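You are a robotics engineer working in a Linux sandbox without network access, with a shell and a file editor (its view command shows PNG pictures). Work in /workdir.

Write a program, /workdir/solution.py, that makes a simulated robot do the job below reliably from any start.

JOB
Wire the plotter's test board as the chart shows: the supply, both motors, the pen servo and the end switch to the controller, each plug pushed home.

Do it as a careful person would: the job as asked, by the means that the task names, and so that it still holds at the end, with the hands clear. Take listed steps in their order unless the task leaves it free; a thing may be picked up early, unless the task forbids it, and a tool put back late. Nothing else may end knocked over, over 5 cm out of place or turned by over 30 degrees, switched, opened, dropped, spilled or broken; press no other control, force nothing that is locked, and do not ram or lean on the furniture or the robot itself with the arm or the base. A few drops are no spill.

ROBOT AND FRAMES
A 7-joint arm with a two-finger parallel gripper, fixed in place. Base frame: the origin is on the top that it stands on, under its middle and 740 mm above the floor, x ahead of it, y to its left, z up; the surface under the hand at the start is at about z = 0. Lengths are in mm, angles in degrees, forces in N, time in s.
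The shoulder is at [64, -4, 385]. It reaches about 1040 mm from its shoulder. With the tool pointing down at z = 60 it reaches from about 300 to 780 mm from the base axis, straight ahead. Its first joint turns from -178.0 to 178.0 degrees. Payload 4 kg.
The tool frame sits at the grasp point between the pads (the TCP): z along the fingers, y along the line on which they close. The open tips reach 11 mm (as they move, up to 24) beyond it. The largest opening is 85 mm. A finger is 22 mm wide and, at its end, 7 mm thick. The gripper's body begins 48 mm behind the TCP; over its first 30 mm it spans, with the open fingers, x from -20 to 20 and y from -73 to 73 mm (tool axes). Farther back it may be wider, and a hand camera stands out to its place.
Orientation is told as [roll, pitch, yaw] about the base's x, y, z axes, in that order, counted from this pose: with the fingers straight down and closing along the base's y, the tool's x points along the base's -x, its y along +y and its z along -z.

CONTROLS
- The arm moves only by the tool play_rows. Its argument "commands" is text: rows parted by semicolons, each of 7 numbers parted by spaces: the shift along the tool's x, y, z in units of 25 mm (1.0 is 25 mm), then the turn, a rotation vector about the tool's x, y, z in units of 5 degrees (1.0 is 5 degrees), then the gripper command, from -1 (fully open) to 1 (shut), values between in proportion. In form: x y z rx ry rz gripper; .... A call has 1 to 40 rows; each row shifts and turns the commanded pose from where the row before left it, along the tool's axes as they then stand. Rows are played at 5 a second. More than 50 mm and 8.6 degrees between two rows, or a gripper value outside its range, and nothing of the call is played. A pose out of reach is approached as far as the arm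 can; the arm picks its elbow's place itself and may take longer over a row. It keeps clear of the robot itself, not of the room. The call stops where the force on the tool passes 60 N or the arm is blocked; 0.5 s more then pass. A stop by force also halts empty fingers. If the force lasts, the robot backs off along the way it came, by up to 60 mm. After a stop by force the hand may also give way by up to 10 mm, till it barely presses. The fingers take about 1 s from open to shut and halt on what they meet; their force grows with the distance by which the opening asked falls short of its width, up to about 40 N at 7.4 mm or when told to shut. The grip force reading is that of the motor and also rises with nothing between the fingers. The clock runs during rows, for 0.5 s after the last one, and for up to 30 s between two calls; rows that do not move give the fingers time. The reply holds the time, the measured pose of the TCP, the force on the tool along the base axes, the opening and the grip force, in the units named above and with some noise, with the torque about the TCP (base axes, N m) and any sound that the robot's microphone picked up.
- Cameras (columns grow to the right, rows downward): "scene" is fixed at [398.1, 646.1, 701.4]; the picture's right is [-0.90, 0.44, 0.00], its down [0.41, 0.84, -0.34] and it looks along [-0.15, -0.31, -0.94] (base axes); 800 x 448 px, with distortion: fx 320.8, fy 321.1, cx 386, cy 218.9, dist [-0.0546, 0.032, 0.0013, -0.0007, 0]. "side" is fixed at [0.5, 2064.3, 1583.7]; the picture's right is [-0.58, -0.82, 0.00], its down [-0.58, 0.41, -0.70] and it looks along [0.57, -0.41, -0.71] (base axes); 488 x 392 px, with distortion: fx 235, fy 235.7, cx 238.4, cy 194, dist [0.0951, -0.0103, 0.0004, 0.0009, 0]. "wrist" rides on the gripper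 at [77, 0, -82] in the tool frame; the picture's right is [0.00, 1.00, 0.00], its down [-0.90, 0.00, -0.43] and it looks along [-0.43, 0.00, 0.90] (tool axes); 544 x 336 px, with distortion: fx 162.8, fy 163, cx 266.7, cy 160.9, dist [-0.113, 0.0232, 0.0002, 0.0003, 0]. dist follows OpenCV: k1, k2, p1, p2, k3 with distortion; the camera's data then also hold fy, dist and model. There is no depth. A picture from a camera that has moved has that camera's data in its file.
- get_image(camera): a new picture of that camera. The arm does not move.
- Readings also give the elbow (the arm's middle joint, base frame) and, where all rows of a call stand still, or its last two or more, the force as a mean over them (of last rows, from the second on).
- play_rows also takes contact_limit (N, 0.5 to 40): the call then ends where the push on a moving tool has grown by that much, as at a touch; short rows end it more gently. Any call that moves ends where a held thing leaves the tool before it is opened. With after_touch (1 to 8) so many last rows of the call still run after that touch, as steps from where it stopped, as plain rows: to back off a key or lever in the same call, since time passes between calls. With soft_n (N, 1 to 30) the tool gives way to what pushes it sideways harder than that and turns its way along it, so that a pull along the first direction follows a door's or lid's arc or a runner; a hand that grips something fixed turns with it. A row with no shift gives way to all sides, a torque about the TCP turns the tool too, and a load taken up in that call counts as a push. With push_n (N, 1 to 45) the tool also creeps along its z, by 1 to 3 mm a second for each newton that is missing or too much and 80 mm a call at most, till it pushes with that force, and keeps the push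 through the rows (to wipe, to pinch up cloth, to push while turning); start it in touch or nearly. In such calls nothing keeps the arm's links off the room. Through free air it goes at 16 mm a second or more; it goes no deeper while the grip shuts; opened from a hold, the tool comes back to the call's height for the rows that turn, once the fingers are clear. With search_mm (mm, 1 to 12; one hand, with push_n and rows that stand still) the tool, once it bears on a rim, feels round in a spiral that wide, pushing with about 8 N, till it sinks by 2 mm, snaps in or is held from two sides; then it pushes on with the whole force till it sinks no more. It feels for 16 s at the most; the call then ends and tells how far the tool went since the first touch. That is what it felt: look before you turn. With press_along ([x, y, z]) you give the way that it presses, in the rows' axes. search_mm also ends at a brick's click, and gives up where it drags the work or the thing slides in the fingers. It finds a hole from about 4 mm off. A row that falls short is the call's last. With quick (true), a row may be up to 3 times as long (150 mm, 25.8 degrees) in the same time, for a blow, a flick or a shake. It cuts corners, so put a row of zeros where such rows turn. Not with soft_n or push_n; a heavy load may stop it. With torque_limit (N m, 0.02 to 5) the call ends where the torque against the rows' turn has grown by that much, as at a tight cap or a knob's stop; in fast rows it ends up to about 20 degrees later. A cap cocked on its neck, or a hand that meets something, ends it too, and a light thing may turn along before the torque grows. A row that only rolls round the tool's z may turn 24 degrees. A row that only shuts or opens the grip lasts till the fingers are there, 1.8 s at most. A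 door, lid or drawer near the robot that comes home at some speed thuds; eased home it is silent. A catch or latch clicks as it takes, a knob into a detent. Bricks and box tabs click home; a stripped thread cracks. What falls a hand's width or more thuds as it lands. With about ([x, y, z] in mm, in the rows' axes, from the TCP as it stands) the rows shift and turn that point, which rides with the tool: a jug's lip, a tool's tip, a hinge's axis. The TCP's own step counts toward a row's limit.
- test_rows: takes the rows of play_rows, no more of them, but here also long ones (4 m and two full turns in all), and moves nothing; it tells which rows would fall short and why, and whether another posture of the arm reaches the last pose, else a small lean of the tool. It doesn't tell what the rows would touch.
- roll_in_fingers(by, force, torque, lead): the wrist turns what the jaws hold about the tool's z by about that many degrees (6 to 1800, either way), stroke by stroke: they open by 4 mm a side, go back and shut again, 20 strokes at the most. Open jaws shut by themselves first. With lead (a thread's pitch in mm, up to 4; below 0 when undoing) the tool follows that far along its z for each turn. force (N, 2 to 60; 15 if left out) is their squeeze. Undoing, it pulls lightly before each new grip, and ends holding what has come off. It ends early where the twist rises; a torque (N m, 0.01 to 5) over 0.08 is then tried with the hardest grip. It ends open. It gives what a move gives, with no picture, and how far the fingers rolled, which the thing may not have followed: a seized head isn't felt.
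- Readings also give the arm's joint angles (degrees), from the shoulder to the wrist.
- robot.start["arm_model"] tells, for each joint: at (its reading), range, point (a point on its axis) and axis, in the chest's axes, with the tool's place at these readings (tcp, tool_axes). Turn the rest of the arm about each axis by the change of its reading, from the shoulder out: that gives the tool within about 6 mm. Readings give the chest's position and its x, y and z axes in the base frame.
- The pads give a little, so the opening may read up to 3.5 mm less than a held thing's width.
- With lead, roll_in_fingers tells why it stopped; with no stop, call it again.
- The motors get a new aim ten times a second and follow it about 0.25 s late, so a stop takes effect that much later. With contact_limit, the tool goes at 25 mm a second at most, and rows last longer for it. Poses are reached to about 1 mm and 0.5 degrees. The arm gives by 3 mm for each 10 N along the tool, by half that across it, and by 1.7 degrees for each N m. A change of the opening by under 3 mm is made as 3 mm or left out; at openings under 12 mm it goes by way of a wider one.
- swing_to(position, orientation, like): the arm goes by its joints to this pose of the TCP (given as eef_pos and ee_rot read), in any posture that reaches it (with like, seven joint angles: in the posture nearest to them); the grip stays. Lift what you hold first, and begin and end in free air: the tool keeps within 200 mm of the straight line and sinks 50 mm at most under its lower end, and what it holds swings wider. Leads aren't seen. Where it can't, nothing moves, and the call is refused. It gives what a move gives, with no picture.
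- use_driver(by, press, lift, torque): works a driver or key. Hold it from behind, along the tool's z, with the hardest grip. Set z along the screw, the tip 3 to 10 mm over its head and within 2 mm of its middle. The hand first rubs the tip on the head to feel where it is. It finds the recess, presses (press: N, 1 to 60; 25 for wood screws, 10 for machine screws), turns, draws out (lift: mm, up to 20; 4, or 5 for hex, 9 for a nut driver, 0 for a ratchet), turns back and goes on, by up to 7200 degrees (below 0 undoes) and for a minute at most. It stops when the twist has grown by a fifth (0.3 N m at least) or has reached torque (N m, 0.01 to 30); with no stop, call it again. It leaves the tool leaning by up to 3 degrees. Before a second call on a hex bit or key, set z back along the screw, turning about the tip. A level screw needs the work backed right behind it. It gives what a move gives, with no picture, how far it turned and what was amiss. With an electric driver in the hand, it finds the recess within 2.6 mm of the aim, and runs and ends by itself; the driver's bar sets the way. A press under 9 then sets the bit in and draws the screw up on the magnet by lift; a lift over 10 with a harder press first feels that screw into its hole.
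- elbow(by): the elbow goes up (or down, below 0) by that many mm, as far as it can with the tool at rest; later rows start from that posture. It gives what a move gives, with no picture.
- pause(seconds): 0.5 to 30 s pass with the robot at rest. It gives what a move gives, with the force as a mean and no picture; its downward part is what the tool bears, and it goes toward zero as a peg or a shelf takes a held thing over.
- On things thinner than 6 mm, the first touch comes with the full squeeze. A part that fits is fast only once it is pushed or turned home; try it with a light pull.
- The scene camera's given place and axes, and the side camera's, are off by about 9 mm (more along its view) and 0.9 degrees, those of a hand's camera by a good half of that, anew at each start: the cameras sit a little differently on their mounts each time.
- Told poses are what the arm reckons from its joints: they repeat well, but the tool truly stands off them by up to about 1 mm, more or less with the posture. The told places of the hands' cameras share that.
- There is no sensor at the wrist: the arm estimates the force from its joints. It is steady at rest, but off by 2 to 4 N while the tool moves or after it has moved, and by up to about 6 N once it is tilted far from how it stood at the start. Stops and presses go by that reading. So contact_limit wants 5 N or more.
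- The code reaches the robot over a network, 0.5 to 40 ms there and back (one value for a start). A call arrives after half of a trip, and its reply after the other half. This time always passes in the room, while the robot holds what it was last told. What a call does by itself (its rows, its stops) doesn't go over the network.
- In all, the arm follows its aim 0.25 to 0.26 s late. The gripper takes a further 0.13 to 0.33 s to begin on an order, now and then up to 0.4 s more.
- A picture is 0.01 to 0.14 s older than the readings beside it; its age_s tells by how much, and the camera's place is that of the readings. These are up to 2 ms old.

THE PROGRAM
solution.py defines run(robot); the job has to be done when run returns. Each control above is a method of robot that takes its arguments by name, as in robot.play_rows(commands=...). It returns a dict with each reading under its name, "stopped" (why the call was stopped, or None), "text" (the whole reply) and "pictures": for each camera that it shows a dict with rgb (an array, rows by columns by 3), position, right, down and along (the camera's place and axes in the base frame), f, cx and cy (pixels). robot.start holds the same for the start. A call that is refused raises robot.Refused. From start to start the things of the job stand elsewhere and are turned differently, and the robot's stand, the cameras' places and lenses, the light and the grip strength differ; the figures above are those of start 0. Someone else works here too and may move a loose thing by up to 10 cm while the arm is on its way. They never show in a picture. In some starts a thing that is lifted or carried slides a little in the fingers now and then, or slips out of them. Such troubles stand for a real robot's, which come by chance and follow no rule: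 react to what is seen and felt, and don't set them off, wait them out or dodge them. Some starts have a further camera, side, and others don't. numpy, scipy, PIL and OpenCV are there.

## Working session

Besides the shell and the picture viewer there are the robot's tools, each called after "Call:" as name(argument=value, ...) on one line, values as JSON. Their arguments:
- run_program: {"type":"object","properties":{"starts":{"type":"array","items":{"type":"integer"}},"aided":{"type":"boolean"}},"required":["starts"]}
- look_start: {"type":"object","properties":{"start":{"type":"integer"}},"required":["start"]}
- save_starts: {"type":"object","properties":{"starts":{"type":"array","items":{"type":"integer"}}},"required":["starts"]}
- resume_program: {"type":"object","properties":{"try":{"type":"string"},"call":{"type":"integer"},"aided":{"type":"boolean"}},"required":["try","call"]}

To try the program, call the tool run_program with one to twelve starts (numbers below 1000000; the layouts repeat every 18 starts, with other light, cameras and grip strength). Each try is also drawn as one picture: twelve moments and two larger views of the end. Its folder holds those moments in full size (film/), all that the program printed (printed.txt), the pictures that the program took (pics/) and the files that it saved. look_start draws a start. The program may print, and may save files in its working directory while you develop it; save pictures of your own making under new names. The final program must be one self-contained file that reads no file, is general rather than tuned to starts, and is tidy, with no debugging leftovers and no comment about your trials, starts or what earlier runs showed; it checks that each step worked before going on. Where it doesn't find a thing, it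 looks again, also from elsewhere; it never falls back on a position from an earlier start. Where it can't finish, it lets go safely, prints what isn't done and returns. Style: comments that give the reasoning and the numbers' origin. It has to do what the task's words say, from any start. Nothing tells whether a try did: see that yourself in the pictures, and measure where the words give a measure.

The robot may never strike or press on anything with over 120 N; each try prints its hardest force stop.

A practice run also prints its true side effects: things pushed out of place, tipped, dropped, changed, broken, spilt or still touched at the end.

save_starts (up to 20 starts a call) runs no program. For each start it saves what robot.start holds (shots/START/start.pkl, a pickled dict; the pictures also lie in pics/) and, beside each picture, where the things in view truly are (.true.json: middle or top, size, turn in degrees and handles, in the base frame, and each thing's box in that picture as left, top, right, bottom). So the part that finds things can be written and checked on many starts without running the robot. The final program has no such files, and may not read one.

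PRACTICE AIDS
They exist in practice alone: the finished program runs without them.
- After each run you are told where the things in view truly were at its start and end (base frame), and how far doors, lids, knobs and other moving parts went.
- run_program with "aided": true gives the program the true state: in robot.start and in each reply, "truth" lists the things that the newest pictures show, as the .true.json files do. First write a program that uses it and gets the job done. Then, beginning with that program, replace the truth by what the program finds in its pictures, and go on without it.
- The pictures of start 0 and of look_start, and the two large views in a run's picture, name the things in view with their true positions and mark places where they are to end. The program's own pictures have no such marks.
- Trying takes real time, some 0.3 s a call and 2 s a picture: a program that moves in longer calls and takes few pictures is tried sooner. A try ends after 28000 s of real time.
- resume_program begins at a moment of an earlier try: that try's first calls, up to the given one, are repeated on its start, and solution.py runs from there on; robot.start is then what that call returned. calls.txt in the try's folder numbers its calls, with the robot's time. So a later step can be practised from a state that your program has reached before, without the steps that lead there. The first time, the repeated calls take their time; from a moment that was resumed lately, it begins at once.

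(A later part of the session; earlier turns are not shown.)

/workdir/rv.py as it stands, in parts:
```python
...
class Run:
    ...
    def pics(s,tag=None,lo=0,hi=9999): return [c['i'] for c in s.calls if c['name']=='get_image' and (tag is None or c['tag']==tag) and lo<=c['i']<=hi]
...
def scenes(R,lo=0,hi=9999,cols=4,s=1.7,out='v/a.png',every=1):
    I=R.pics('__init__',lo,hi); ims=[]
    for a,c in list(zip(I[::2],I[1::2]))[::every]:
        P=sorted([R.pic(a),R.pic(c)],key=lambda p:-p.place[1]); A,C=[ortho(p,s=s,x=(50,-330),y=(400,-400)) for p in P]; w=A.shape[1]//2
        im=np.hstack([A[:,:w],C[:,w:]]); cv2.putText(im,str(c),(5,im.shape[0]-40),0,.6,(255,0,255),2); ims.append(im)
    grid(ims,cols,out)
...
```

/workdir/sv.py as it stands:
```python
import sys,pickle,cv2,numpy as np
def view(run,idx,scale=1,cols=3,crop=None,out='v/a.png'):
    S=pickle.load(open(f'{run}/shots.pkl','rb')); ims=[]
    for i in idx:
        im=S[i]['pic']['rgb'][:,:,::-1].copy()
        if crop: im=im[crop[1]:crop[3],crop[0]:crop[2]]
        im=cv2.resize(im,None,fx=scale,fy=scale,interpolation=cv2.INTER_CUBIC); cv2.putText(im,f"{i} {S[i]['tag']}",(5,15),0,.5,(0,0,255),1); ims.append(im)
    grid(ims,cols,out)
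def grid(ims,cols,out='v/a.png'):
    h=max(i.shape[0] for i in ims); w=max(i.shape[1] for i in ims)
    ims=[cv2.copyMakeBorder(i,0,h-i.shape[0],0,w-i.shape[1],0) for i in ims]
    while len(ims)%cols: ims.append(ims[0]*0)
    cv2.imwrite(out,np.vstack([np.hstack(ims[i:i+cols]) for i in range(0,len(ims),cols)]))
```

```bash
cd /workdir && cat src/e_plan.py; cat rv.py; cat dev.py; cat solution.py; cat exp.py
```

```text
# ---------------------------------------------------------------- choosing what to do

CABLE = 340.0   # a lead's length between its strain reliefs
SPAN = 305.0    # how far apart a lead's plugs get before one drags the other


def loop_distance(colour, x, y):
    """How far places lie outside the arch that a lead makes once it is wired (below 0 inside)."""
    low, high = (SOCKETS[name].y for name in WIRING[colour])
    radius = (high - low) / 2
    centre_x = -35.0 - (CABLE - np.pi * radius) / 2   # two straight legs from the plugs' tails, then a half circle
    return np.hypot(np.minimum(x - centre_x, 0), y - low - radius) - radius


class Scene:
    """The loose plugs, and a map of where each lead covers the bench, from views of its two halves."""

    STEP = 2.0
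    XS, YS = np.arange(EDGE + 10, -8, STEP), np.arange(-480, 480, STEP)
    GRID = plane_grid(3 * UP, X, XS, Y, YS)

    def __init__(self, arm, wanted, high=200.0):
        """`wanted` tells how many loose plugs there are of each colour."""
        arm.rise_to(CARRY_Z)
        self.plugs = {colour: [] for colour in WIRING}
        self.maps = {colour: np.zeros(self.GRID.shape[:2], np.float32) for colour in WIRING}
        sides = (1, -1) if arm.aim[1] > 0 else (-1, 1)
        views = [View(arm.look_from([-110, 170 * side, high], [0, 0, 0], 85.0), 85.0) for side in sides]
        middle = np.mean([view.picture.place[1] for view in views])
        for side, view in zip(sides, views):
            self.take_in(view, wanted, *sorted((middle, 480.0 * side)))

    def take_in(self, view, wanted, low, high):
        """Add what a view shows between two values of y."""
        shown = view.shows(self.GRID) & (self.YS > low) & (self.YS < high)
        for colour in WIRING:
            seen = view.picture.sample(self.GRID, view.share[colour].astype(np.float32))
            self.maps[colour][shown] = (seen * (seen > 0.3))[shown]
            if wanted[colour]:
                found = self.plugs[colour] + find_plugs(view, colour, (EDGE, low - 40), (-5, high + 40))
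                best = []
                for plug in sorted(found, key=lambda plug: -plug.merit):
                    if len(best) < wanted[colour] and all(norm(plug.centre - other.centre) > 12 for other in best):
                        best.append(plug)
                self.plugs[colour] = sorted(best, key=lambda plug: plug.centre[1])

    def lacks(self, wanted):
        """The colours with a plug that wasn't seen, or not clearly."""
        return [colour for colour in WIRING if sum(plug.merit > 0.7 for plug in self.plugs[colour]) < wanted[colour]]

    def search(self, arm, wanted):
        """Look again for what is lacking, from lower down, along the back of the bench and along the board."""
        ys = np.linspace(-300, 300, 4) * np.sign(arm.aim[1] + 0.1)
        for x, y in [(-150, y) for y in ys[::-1]] + [(-50, y) for y in ys]:
            lacking = self.lacks(wanted)
            if lacking:
                view = View(arm.look_from([x, y, 150], [0, 0, 0], 85.0), 85.0)
                y = view.picture.place[1]
                self.take_in(view, {colour: wanted[colour] * (colour in lacking) for colour in WIRING}, y - 160, y + 160)

    def renew(self, view, wanted):
        """Replace what was known of the bench near the hand by what it sees now."""
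        y = view.picture.place[1]
        for plugs in self.plugs.values():
            plugs[:] = [plug for plug in plugs
                        if abs(plug.centre[1] - y) > 160 or not view.shows(plug.centre[None, None]).all()]
        self.take_in(view, wanted, y - 160, y + 160)

    def clutter(self, colour, size):
        """A function of (x, y): how many mm2 other leads cover in a square of that size there."""
        others = sum(cover for other, cover in self.maps.items() if other != colour)
        total = cv2.boxFilter(others, -1, (int(size / self.STEP),) * 2, normalize=False) * self.STEP ** 2

        def at(x, y):
            return total[np.clip(np.searchsorted(self.XS, x), 0, len(self.XS) - 1),
                         np.clip(np.searchsorted(self.YS, y), 0, len(self.YS) - 1)]
        return at


class Job:
    """Looks, chooses one move of one plug, makes it, and looks again."""

    def __init__(self, arm):
        self.arm = arm
        self.wired = set()
        self.misses = {colour: 0 for colour in WIRING}    # failed moves since the last good one
        self.shifts = {colour: 0 for colour in WIRING}    # how often a lead was moved out of another's way

    def open_sockets(self, colour):
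        return [name for name in WIRING[colour] if name not in self.wired]

    def order(self, scene):
        """The order of the remaining leads that lays the fewest arches over waiting plugs."""
        arm = self.arm

        def trouble(first, plug):
            ys = [other.centre[1] for other in scene.plugs[first]] + [SOCKETS[name].y for name in WIRING[first]]
            if loop_distance(first, *plug.centre[:2]) < 26:   # it has to be moved, worse where the reach is short
                return 1 + np.clip((40 - arm.margin([-200, plug.centre[1], 25], [0, 0, 0])) / 40, 0, 2)
            # Else the cable may still be drawn over it.
            return (min(ys) < plug.centre[1] < max(ys)) * (0.3 if plug.centre[0] > -170 else 0.1)

        leads = [colour for colour in WIRING if self.open_sockets(colour)]
        table = {(first, plug): trouble(first, plug) for first in leads for later in leads for plug in scene.plugs[later]}
        # A half-wired lead goes first; one with a plug that isn't seen, or that keeps failing, goes last.
        haste = {colour: 20 * (len(self.open_sockets(colour)) == 1) - 25 * (self.misses[colour] // 4)
                 - 30 * (len(scene.plugs[colour]) < len(self.open_sockets(colour))) for colour in leads}

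        def cost(order):
            return sum(i * haste[later] + sum(max(table[first, plug] for first in order[:i]) for plug in scene.plugs[later])
                       for i, later in enumerate(order) if i)
        return min(itertools.permutations(leads), key=cost)

    def loose(self):
        return {colour: len(self.open_sockets(colour)) for colour in WIRING}

    def mate_of(self, scene, colour):
        """Where the other plug of the lead in the hand is, loose or wired; None if that isn't known."""
        places = [other.centre for other in scene.plugs[colour]]
        places += [np.array([-13, SOCKETS[name].y, SOCKET_Z]) for name in WIRING[colour] if name in self.wired]
        return places[0] if places else None

    def spot_for(self, scene, hold, side, wish, name, avoid):
        """The free place near `wish` to lay the held plug: outside the arches of the leads `avoid`,
        on that side of its mate, and such that it can go on from there to the socket `name`."""
        arm, mate = self.arm, self.mate_of(scene, hold.colour)
        x, y = np.meshgrid(np.arange(-210.0, -69, 7), np.arange(-350.0, 351, 7))
        cost = np.hypot(x - wish[0], y - wish[1]) + 2.0 * scene.clutter(hold.colour, 56)(x - 4, y)
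        for other in scene.plugs.values():   # its cable will lie behind it, and should cover no plug there
            for centre in (p.centre for p in other if p.colour != hold.colour):
                cost += 60 * ((centre[0] < x) & (abs(centre[1] - y) < 28))
        for colour in avoid:
            cost += 25 * np.maximum(34 - loop_distance(colour, x, y), 0)
        for socket in (SOCKETS[name] for name in self.wired):   # cables leave wired plugs up in the air
            cost += 300 * ((x > -130) & (abs(y - socket.y) < 40))
        if mate is not None:
            apart = np.hypot(x - mate[0], y - mate[1])
            cost += 10 * np.maximum(48 - apart, 0) + 10 * np.maximum(apart - SPAN + 35, 0)
            cost += 2 * np.maximum(35 - (y - mate[1]) * side, 0)
        for i in np.argsort(cost, axis=None)[:600]:
            for yaw in (0, 30, -30, 60, -60):
                spot = Plug(hold.colour, [x.flat[i], y.flat[i], BODY[2] / 2], yaw)
                if (is_free(arm, *grip_pose(spot, hold.grip), 30.0, self.wired)
                        and arm.margin(at_height(spot.centre, 25), [0, 0, 0]) > (15 if name else -25)):
                    return spot
        return None

    def choose(self, scene):
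        """The next move as (plug, socket or None, wished place, leads whose arches to keep out of)."""
        order = self.order(scene)
        colour = order[0]
        plugs, names = scene.plugs[colour], self.open_sockets(colour)
        if len(names) == 2:
            # A lead that keeps springing back is let off with less and less room.
            room = {later: 26 - 7 * max(self.shifts[later] - 1, 0) for later in order}
            in_the_way = [(plug, order[:i]) for i, later in enumerate(order) for plug in scene.plugs[later]
                          if i and self.misses[later] < 4 and loop_distance(colour, *plug.centre[:2]) < room[later]]
            if in_the_way:
                plug, earlier = min(in_the_way, key=lambda pair: pair[0].centre[0])
                self.shifts[plug.colour] += 1
                return plug, None, plug.centre, earlier
        if not plugs:
            return None
        if len(names) == 1:
            return plugs[0], names[0], None, ()
        if len(plugs) == 1:   # moving it along the bench draws its hidden mate into view
            y = plugs[0].centre[1]
            return plugs[0], None, (-120.0, y + 130 * np.sign(SOCKETS[names[0]].y - y + 0.1)), ()

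        # The plugs keep their order along the board, else the lead gets a kink. The one ahead goes first.
        way = 1 if sum(SOCKETS[name].y for name in names) > sum(plug.centre[1] for plug in plugs) else -1
        (behind, near), (ahead, far) = list(zip(plugs, names))[::way]
        goal = np.array([-25.0, SOCKETS[far].y, 0.0])
        pull = behind.centre - goal
        dragged = [goal + pull * length / norm(pull) for length in np.arange(SPAN - 15, norm(pull) - 25, 10)]
        clutter = scene.clutter(colour, 56)
        if len(dragged) < 12 and all(clutter(*place[:2]) < 20 for place in dragged):
            return ahead, far, None, ()
        if way * (ahead.centre[1] - SOCKETS[near].y) > -15:
            return behind, near, None, ()
        if norm(ahead.centre - behind.centre) < 170:
            return ahead, None, (-150.0, SOCKETS[near].y + 30 * way), ()
        return behind, None, ahead.centre - 60 * way * Y, ()

    def take(self, plug, name):
        """Pick a plug up, with a grip for the socket `name` if there is one. Returns (hold, fit to wire)."""
        arm = self.arm
        for _ in range(3):
            grip, _ = choose_grip(arm, plug, name, self.wired)
            view, seen = hover_over(arm, plug, grip) if grip else (None, None)
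            if seen is None:
                return None, False
            plug, before = seen, plug
            if norm(plug.centre - before.centre) < 8 and abs(wrap(plug.yaw - before.yaw)) < 15:
                break
        ways = ways_in(view, plug)
        first = self.misses[plug.colour] % 3   # after a miss, another way gets its turn
        for way in ways[first:] + ways[:first]:
            grip, direct = choose_grip(arm, plug, name, self.wired, way[1])
            if grip:
                return pick(arm, plug, grip, way), direct
        return None, False

    def lay_down(self, scene, plug, hold, wish, name, avoid):
        """Put the held plug, taken from where `plug` lay, on a free place near `wish`."""
        arm = self.arm
        scene.plugs[plug.colour].remove(plug)
        mate = self.mate_of(scene, plug.colour)
        side = 0.0 if mate is None else np.sign(plug.centre[1] - mate[1])
        spot = self.spot_for(scene, hold, side, wish, name, avoid) or plug
        # On the way, the lead may have dragged its mate or swept other plugs there.
        carry_over(arm, hold, spot)
        scene.renew(View(arm.look(), arm.width), {**self.loose(), plug.colour: self.loose()[plug.colour] - 1})
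        return put_down(arm, hold, self.spot_for(scene, hold, side, wish, name, avoid) or spot)

    def act(self, scene, plug, name, wish, avoid):
        """Make one move; True if it went as meant."""
        arm = self.arm
        hold, direct = self.take(plug, name)
        if hold is None:
            return False
        if direct and insert(arm, hold, name):
            self.wired.add(name)
            let_go(arm)
            return True
        if not arm.holding:
            return False
        return self.lay_down(scene, plug, hold, (-110.0, SOCKETS[name].y) if name else wish, name, avoid) and not direct

    def seated_plugs(self):
        """The plugs that are seen at the sockets thought to be wired, each from the nearest of four views."""
        arm, seen = self.arm, {}
        arm.rise_to(CARRY_Z)
        for y in np.linspace(-240, 210, 4)[::1 if arm.aim[1] < 0 else -1]:
            names = [name for name in self.wired if -76 < SOCKETS[name].y - y <= 75]
            view = View(arm.look_from([-20, y, 150], [0, 0, 0], 85.0), 85.0) if names else None
            for name in names:
                colour = next(colour for colour in WIRING if name in WIRING[colour])
                seen[name] = fit_raised(view, Plug(colour, [-BODY[0] / 2, SOCKETS[name].y, SOCKET_Z], 0))
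        return seen

    def audit(self):
        """Check by eye that the wired plugs are still home; push those that stick out, and forget those that are gone."""
        self.arm.heard.discard("pop")
        for name, plug in self.seated_plugs().items():
            if plug.score < 0.35:   # seated plugs score over 0.7, empty sockets under 0.1
                self.wired.remove(name)
            elif plug.centre[0] < -BODY[0] / 2 - 3:
                push_again(self.arm, plug, name)

    def free_hand(self):
        """After a blocked move: rise, and lower a plug that is still held to the bench."""
        arm = self.arm
        arm.rise_to(CARRY_Z + 30)
        if arm.holding:
            attitude = [arm.aim_attitude[0], 0, 0]
            arm.move(arm.into_reach(np.array([-150, arm.aim[1], 70]), attitude), attitude)
            arm.move(at_height(arm.aim, 24), step=4, contact_limit=6)
        let_go(arm)

    def work(self):
        for _ in range(60):   # an undisturbed job takes 15 to 25 moves
            if "pop" in self.arm.heard or len(self.wired) == len(SOCKETS):
                self.audit()
            if len(self.wired) == len(SOCKETS):
                return
            scene = Scene(self.arm, self.loose())
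            scene.search(self.arm, self.loose())
            move = self.choose(scene)
            if move is None or self.misses[move[0].colour] >= 12:
                return
            try:
                went_well = self.act(scene, *move)
            except Blocked:
                went_well = False
                self.free_hand()
            self.misses[move[0].colour] = 0 if went_well else self.misses[move[0].colour] + 1


def run(robot):
    arm, job = Arm(robot), None
    try:
        board = locate_board(arm)
        if board is None:
            print("Not done: the test board wasn't found, so nothing is wired.")
            return
        arm.enter(board)
        job = Job(arm)
        job.work()
        arm.rise_to(CARRY_Z)
        arm.look_from([-150, 0, 220], [0, 0, 0], 85.0)
    except (Blocked, robot.Refused) as trouble:
        print(f"The arm couldn't go on: {trouble}")
        arm.resync()
        arm.move(opening=27.0 if arm.holding else arm.width, rest=4)
    left = [name for name in SOCKETS if job is None or name not in job.wired]
    print("Not done: no plug is home in " + ", ".join(left) + "." if left else "All ten plugs are home.")
import dev,numpy as np,cv2,sys
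from main import *
from sv import grid
from data import tplugs,ortho
class Run:
    def __init__(s,run):
        run=run if '/' in run else 'runs/'+run
        L=dev.load(run); s.calls=[]; tag=None; st=None
        cal=next(k for n,k,r in L if n=='tag' and k['name']=='cal'); s.b=Frame(cal['o'],cal['y']); s.m=cal['m']
        for n,k,r in L:
            if n=='tag': tag=k['name']; continue
            if 'eef_pos' in r: st=r
            s.calls.append(dict(i=len(s.calls),name=n,k=k,r=r,st=st,tag=tag))
    def pic(s,i): return Picture(s.calls[i]['r']['pictures']['wrist'],s.m,s.b)
    def pics(s,tag=None,lo=0,hi=9999): return [c['i'] for c in s.calls if c['name']=='get_image' and (tag is None or c['tag']==tag) and lo<=c['i']<=hi]
    def p(s,i): return s.b.from_base(s.calls[i]['st']['eef_pos'])
    def truth(s,i): return tplugs(s.calls[i]['r'].get('truth'),s.b)
    def near(s,i):
        T=s.truth(i); return min(T,key=lambda g:norm(g.centre-s.p(i)+19*UP)) if T else None
    def log(s,lo,hi):
        for c in s.calls[lo:hi+1]:
            if c['name']=='get_image': continue
            r=c['r']; g=s.near(c['i'])
            print(c['i'],c['tag'],dev.fmt(s.p(c['i'])),dev.fmt([r['ee_rot'][0],r['ee_rot'][1],wrap(r['ee_rot'][2]-s.b.yaw)]),'F',dev.fmt(np.array(r.get('mean force',r['force']))@s.b.axes),r['gripper_width'],g and (dev.fmt(g.centre),g.t['tilt'],g.t['foot_top_z'],round(g.yaw)),r.get('heard') or '',(r['stopped'] or '')[:30])
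def show(items,cols=4,scale=1,crop=None,out='v/a.png'):
    ims=[]
    for R,i in items:
        im=R.calls[i]['r']['pictures']['wrist']['rgb'][:,:,::-1].copy()
        if crop: im=im[crop[1]:crop[3],crop[0]:crop[2]]
        im=cv2.resize(im,None,fx=scale,fy=scale,interpolation=cv2.INTER_CUBIC)
        cv2.putText(im,f"{i} {R.calls[i]['tag']}",(5,15),0,.5,(255,0,255),1); ims.append(im)
    grid(ims,cols,out)
def scenes(R,lo=0,hi=9999,cols=4,s=1.7,out='v/a.png',every=1):
    I=R.pics('__init__',lo,hi); ims=[]
    for a,c in list(zip(I[::2],I[1::2]))[::every]:
        P=sorted([R.pic(a),R.pic(c)],key=lambda p:-p.place[1]); A,C=[ortho(p,s=s,x=(50,-330),y=(400,-400)) for p in P]; w=A.shape[1]//2
        im=np.hstack([A[:,:w],C[:,w:]]); cv2.putText(im,str(c),(5,im.shape[0]-40),0,.6,(255,0,255),2); ims.append(im)
    grid(ims,cols,out)
def overlay(p,w,colour,near,T=(),r=60,z=4):
    v=View(p,w); c=p.project(near).astype(int); F=find_plugs(v,colour,near[:2]-40,near[:2]+40)
    x0,y0=np.clip(c-r,0,[544-2*r,336-2*r]); cut=np.s_[y0:y0+2*r,x0:x0+2*r]
    a=cv2.resize(p.rgb[cut][:,:,::-1],None,fx=z,fy=z,interpolation=cv2.INTER_CUBIC); b=cv2.resize(np.dstack([(v.evidence(colour)[cut]+.5)*180]*3).clip(0,255).astype(np.uint8),None,fx=z,fy=z,interpolation=cv2.INTER_NEAREST)
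    for G,col in((F,(255,0,255)),(T,(0,255,255))):
        for g in G:
            uv=((p.project(g.point([[-13,-8,6.5],[13,-8,6.5],[20,0,6.5],[13,8,6.5],[-13,8,6.5]]))-[x0,y0]+.5)*z).astype(np.int32); cv2.polylines(b,[uv],True,col,1)
    return [a,b],F
"development wrapper: records every call and reply, and traces the program's functions"
import pickle,numpy as np,time,functools
R=None
class Rec:
    def __init__(s,robot):
        global R; R=s
        s._r=robot; s.Refused=robot.Refused; s.start=robot.start; s.f=open('log.pkl','wb'); s.n=0; s.t=0; s.t0=time.time(); s.dump('start',{},robot.start); s.tr=open('trace.txt','w')
    def dump(s,name,k,r):
        r=dict(r); r['pictures']={c:dict(p) for c,p in (r.get('pictures') or {}).items()}; r['real']=time.time()-s.t0
        pickle.dump((name,k,r),s.f); s.f.flush()
    def __getattr__(s,name):
        f=getattr(s._r,name)
        def g(**k):
            r=f(**k); s.n+=1; s.t=r.get('time',s.t); s.dump(name,k,r)
            if r.get('heard') or (r.get('stopped') and 'contact_limit' not in k): say('   !',name,r.get('heard'),r.get('stopped'))
            if 'out of reach' in r['text']: say('   ! reach',r['text'][-200:].replace('\n',' '))
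            return r
        return g
def say(*a):
    R.tr.write(f'[{R.n} {R.t:.0f}s] '+' '.join(fmt(x) for x in a)+'\n'); R.tr.flush()
def fmt(x):
    n=type(x).__name__
    if n=='Plug': return f'<{x.colour} {x.centre[0]:.1f},{x.centre[1]:.1f} yaw{x.yaw:.0f}'+(f' z{x.centre[2]:.1f} p{x.pitch:.1f}' if x.centre[2]>15 else '')+f' s{x.score:.2f} m{x.merit:.2f}>'
    if n in('View','Arm','Scene','Job','Picture','Frame'): return ''
    if isinstance(x,(float,np.floating)): return f'{x:.1f}'
    if isinstance(x,(list,tuple,np.ndarray)): return '('+','.join(fmt(v) for v in x)+')'
    if isinstance(x,set): return ''
    return str(x)
def tag(name,**k):
    pickle.dump(('tag',dict(name=name,**k),{}),R.f); R.f.flush()
def trace(owner,name,post=None,pre=False):
    f=getattr(owner,name)
    @functools.wraps(f)
    def g(*a,**k):
        tag(name)
        if pre: say(name+'...',*a)
        r=f(*a,**k)
        if post: say(name,*post(a,r))
        else: say(name,*([] if pre else a),'->',r)
        return r
    setattr(owner,name,g)
def load(run):
    out=[]
    with open(f'{run}/log.pkl','rb') as f:
        while True:
            try: out.append(pickle.load(f))
            except (EOFError,pickle.UnpicklingError): return out
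def hook(M):
    def cal(a,r):
        if r is not None: tag('cal',o=r.origin,y=r.yaw,m=a[0].mount)
        return (r and r.origin,r and r.yaw,a[0].mount)
    trace(M,'locate_board',cal)
    trace(M.Scene,'__init__',lambda a,r:[p for v in a[0].plugs.values() for p in v])
    trace(M.Job,'order',lambda a,r:[r]); trace(M.Job,'choose',lambda a,r:[r]); trace(M.Job,'spot_for',lambda a,r:[r]); trace(M.Job,'act',lambda a,r:[r])
    trace(M,'hover_over',lambda a,r:[a[2],r[1]]); trace(M,'touch_down',lambda a,r:[r])
    trace(M,'pick',lambda a,r:[a[3],r,'w',a[0].width]); trace(M,'put_down',lambda a,r:[r])
    trace(M.Job,'seated_plugs',lambda a,r:[[(p.centre[0]+13,p.score*10) for p in r.values()]]); trace(M,'push_again',lambda a,r:[a[2]]); trace(M.Job,'free_hand',lambda a,r:[]); trace(M.Scene,'search',lambda a,r:[a[0].lacks(a[2])]); trace(M,'fit_raised',lambda a,r:[r,'shift',r.centre-a[1].centre]); trace(M,'push',lambda a,r:[r,'x',(a[0].p-a[1]),'F',a[0].force]); trace(M,'rock',lambda a,r:[a[0].attitude[1]-a[2][1]]); trace(M,'insert',lambda a,r:[a[2],r])
import sys,time; sys.path.insert(0,'/workdir')
import main,dev
def run(robot):
    robot=dev.Rec(robot); dev.hook(main)
    main.run(robot)
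    print('real',round(time.time()-robot.t0))
"helpers for experiments that resume an earlier try"
import sys; sys.path.insert(0,'/workdir')
import dev,numpy as np
from main import *
from data import tplugs
def begin(robot,run,yaw=0.0):
    L=dev.load('/workdir/runs/'+run); cal=next(k for n,k,r in L if n=='tag' and k['name']=='cal')
    robot=dev.Rec(robot); dev.tag('cal',o=cal['o'],y=cal['y'],m=cal['m'])
    arm=Arm(robot) if 'gripper_width' in robot.start else None
    if arm is None:
        robot.start=robot.pause(seconds=0.5); arm=Arm(robot)
    arm.mount=cal['m']; arm.enter(Frame(cal['o'],cal['y']))
    if arm.width<20: arm.opening=0.0
    return arm
def show(arm,*a):
    T=tplugs(arm.state.get('truth'),arm.frame); g=min(T,key=lambda g:norm(g.centre-arm.p+19*UP)) if T else None
    print(*a,'p',dev.fmt(arm.p),dev.fmt(arm.attitude),'F',dev.fmt(arm.force),'w',arm.width,arm.state.get('grasp_force'),g and (dev.fmt(g.centre),g.t['tilt'],g.t['foot_top_z'],round(g.yaw)),arm.state.get('heard') or '',(arm.state.get('stopped') or '')[:40])
```

```bash
cd /workdir && cat data.py; ls runs/013_start8; cat runs/013_start8/*.txt | head -0; python3 - <<'E'
import rv
R=rv.Run('013_start18')
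rv.scenes(R,0,900,cols=4,s=1.7)
print(R.pics('__init__',0,900))
E
```

```text
import glob,pickle,dev,numpy as np,cv2
from main import *
from sv import grid
RUNS={int(r.split('start')[1]):r for r in sorted(glob.glob('/workdir/runs/00[67]_start*'))}
def tplugs(tr,b):
    out=[]
    if isinstance(tr,dict): tr=tr['things']
    for t in tr or []:
        if 'plug' in t['name']:
            c=t['name'].split()[0]; yaw=t['yaw']+90-b.yaw
            g=Plug(c,b.from_base(t['centre'])-NOSE[c]/2*heading(yaw),yaw); g.t=t; out.append(g)
    return out
def survey(s):
    o,y,m=pickle.load(open(RUNS[s]+'/cal.pkl','rb')); L=dev.load(RUNS[s]); b=Frame(o,y)
    im=[r for n,k,r in L if n=='get_image']
    T={}
    for n,k,r in L:
        for g in tplugs(r.get('truth'),b): T[(g.colour,tuple(g.centre.round()))]=g
    return b,[Picture(r['pictures']['wrist'],m,b) for r in im[-6:]],list(T.values())
def ortho(p,z=7,s=1.,x=(30,-330),y=(420,-420),im=None):
    o=p.sample(plane_grid(z*UP,X,np.arange(x[0],x[1],-s),Y,np.arange(y[0],y[1],-s)),im)
    return o[:,:,::-1].copy() if im is None else o
calls.txt
film
film.png
log.pkl
pics
printed.txt
solution.py
trace.txt
[17, 19, 40, 42, 63, 65, 86, 88, 109, 111, 137, 139, 164, 166, 191, 193, 223, 225, 268, 270, 295, 297, 314, 316, 333, 335, 350, 352, 369, 371, 402, 404, 430, 432, 455, 457, 494, 496, 533, 535, 576, 578, 603, 605, 646, 648, 689, 691, 752, 754, 800, 802, 829, 831, 878, 880]
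```

View /workdir/v/a.png

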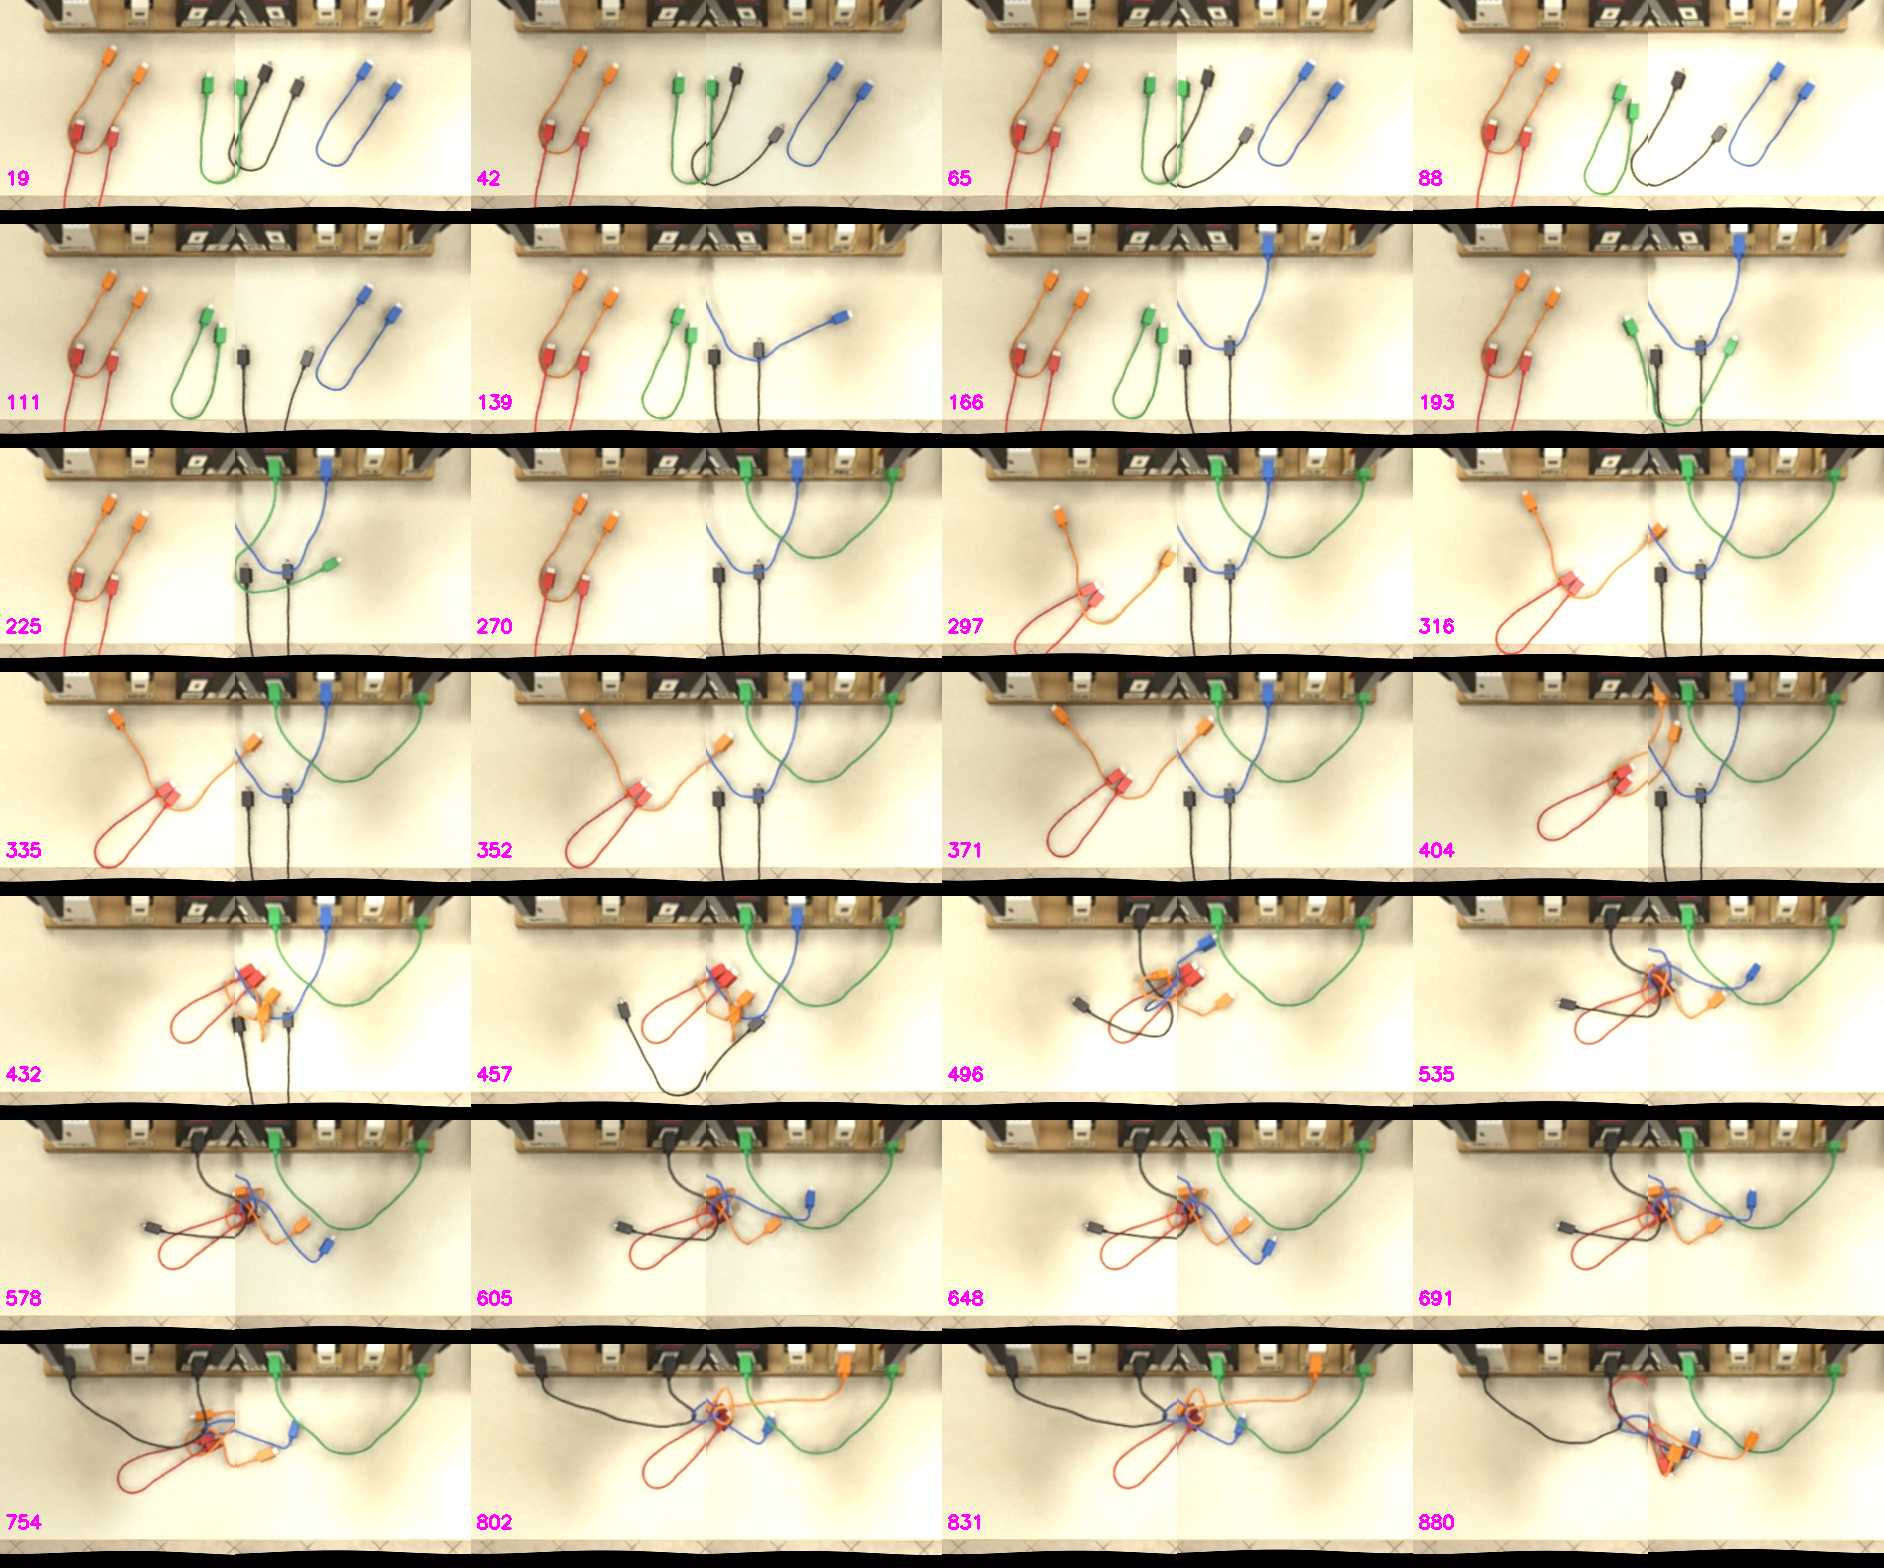

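```bash
cd /workdir && python3 - <<'E'
import rv
R=rv.Run('013_start5')
rv.scenes(R,0,560,cols=4,s=1.7,out='v/a.png')
R=rv.Run('013_start33')
rv.scenes(R,0,580,cols=4,s=1.7,out='v/b.png')
R=rv.Run('013_start14')
rv.scenes(R,0,390,cols=4,s=1.7,out='v/c.png')
E
```

```text
(no output)
```

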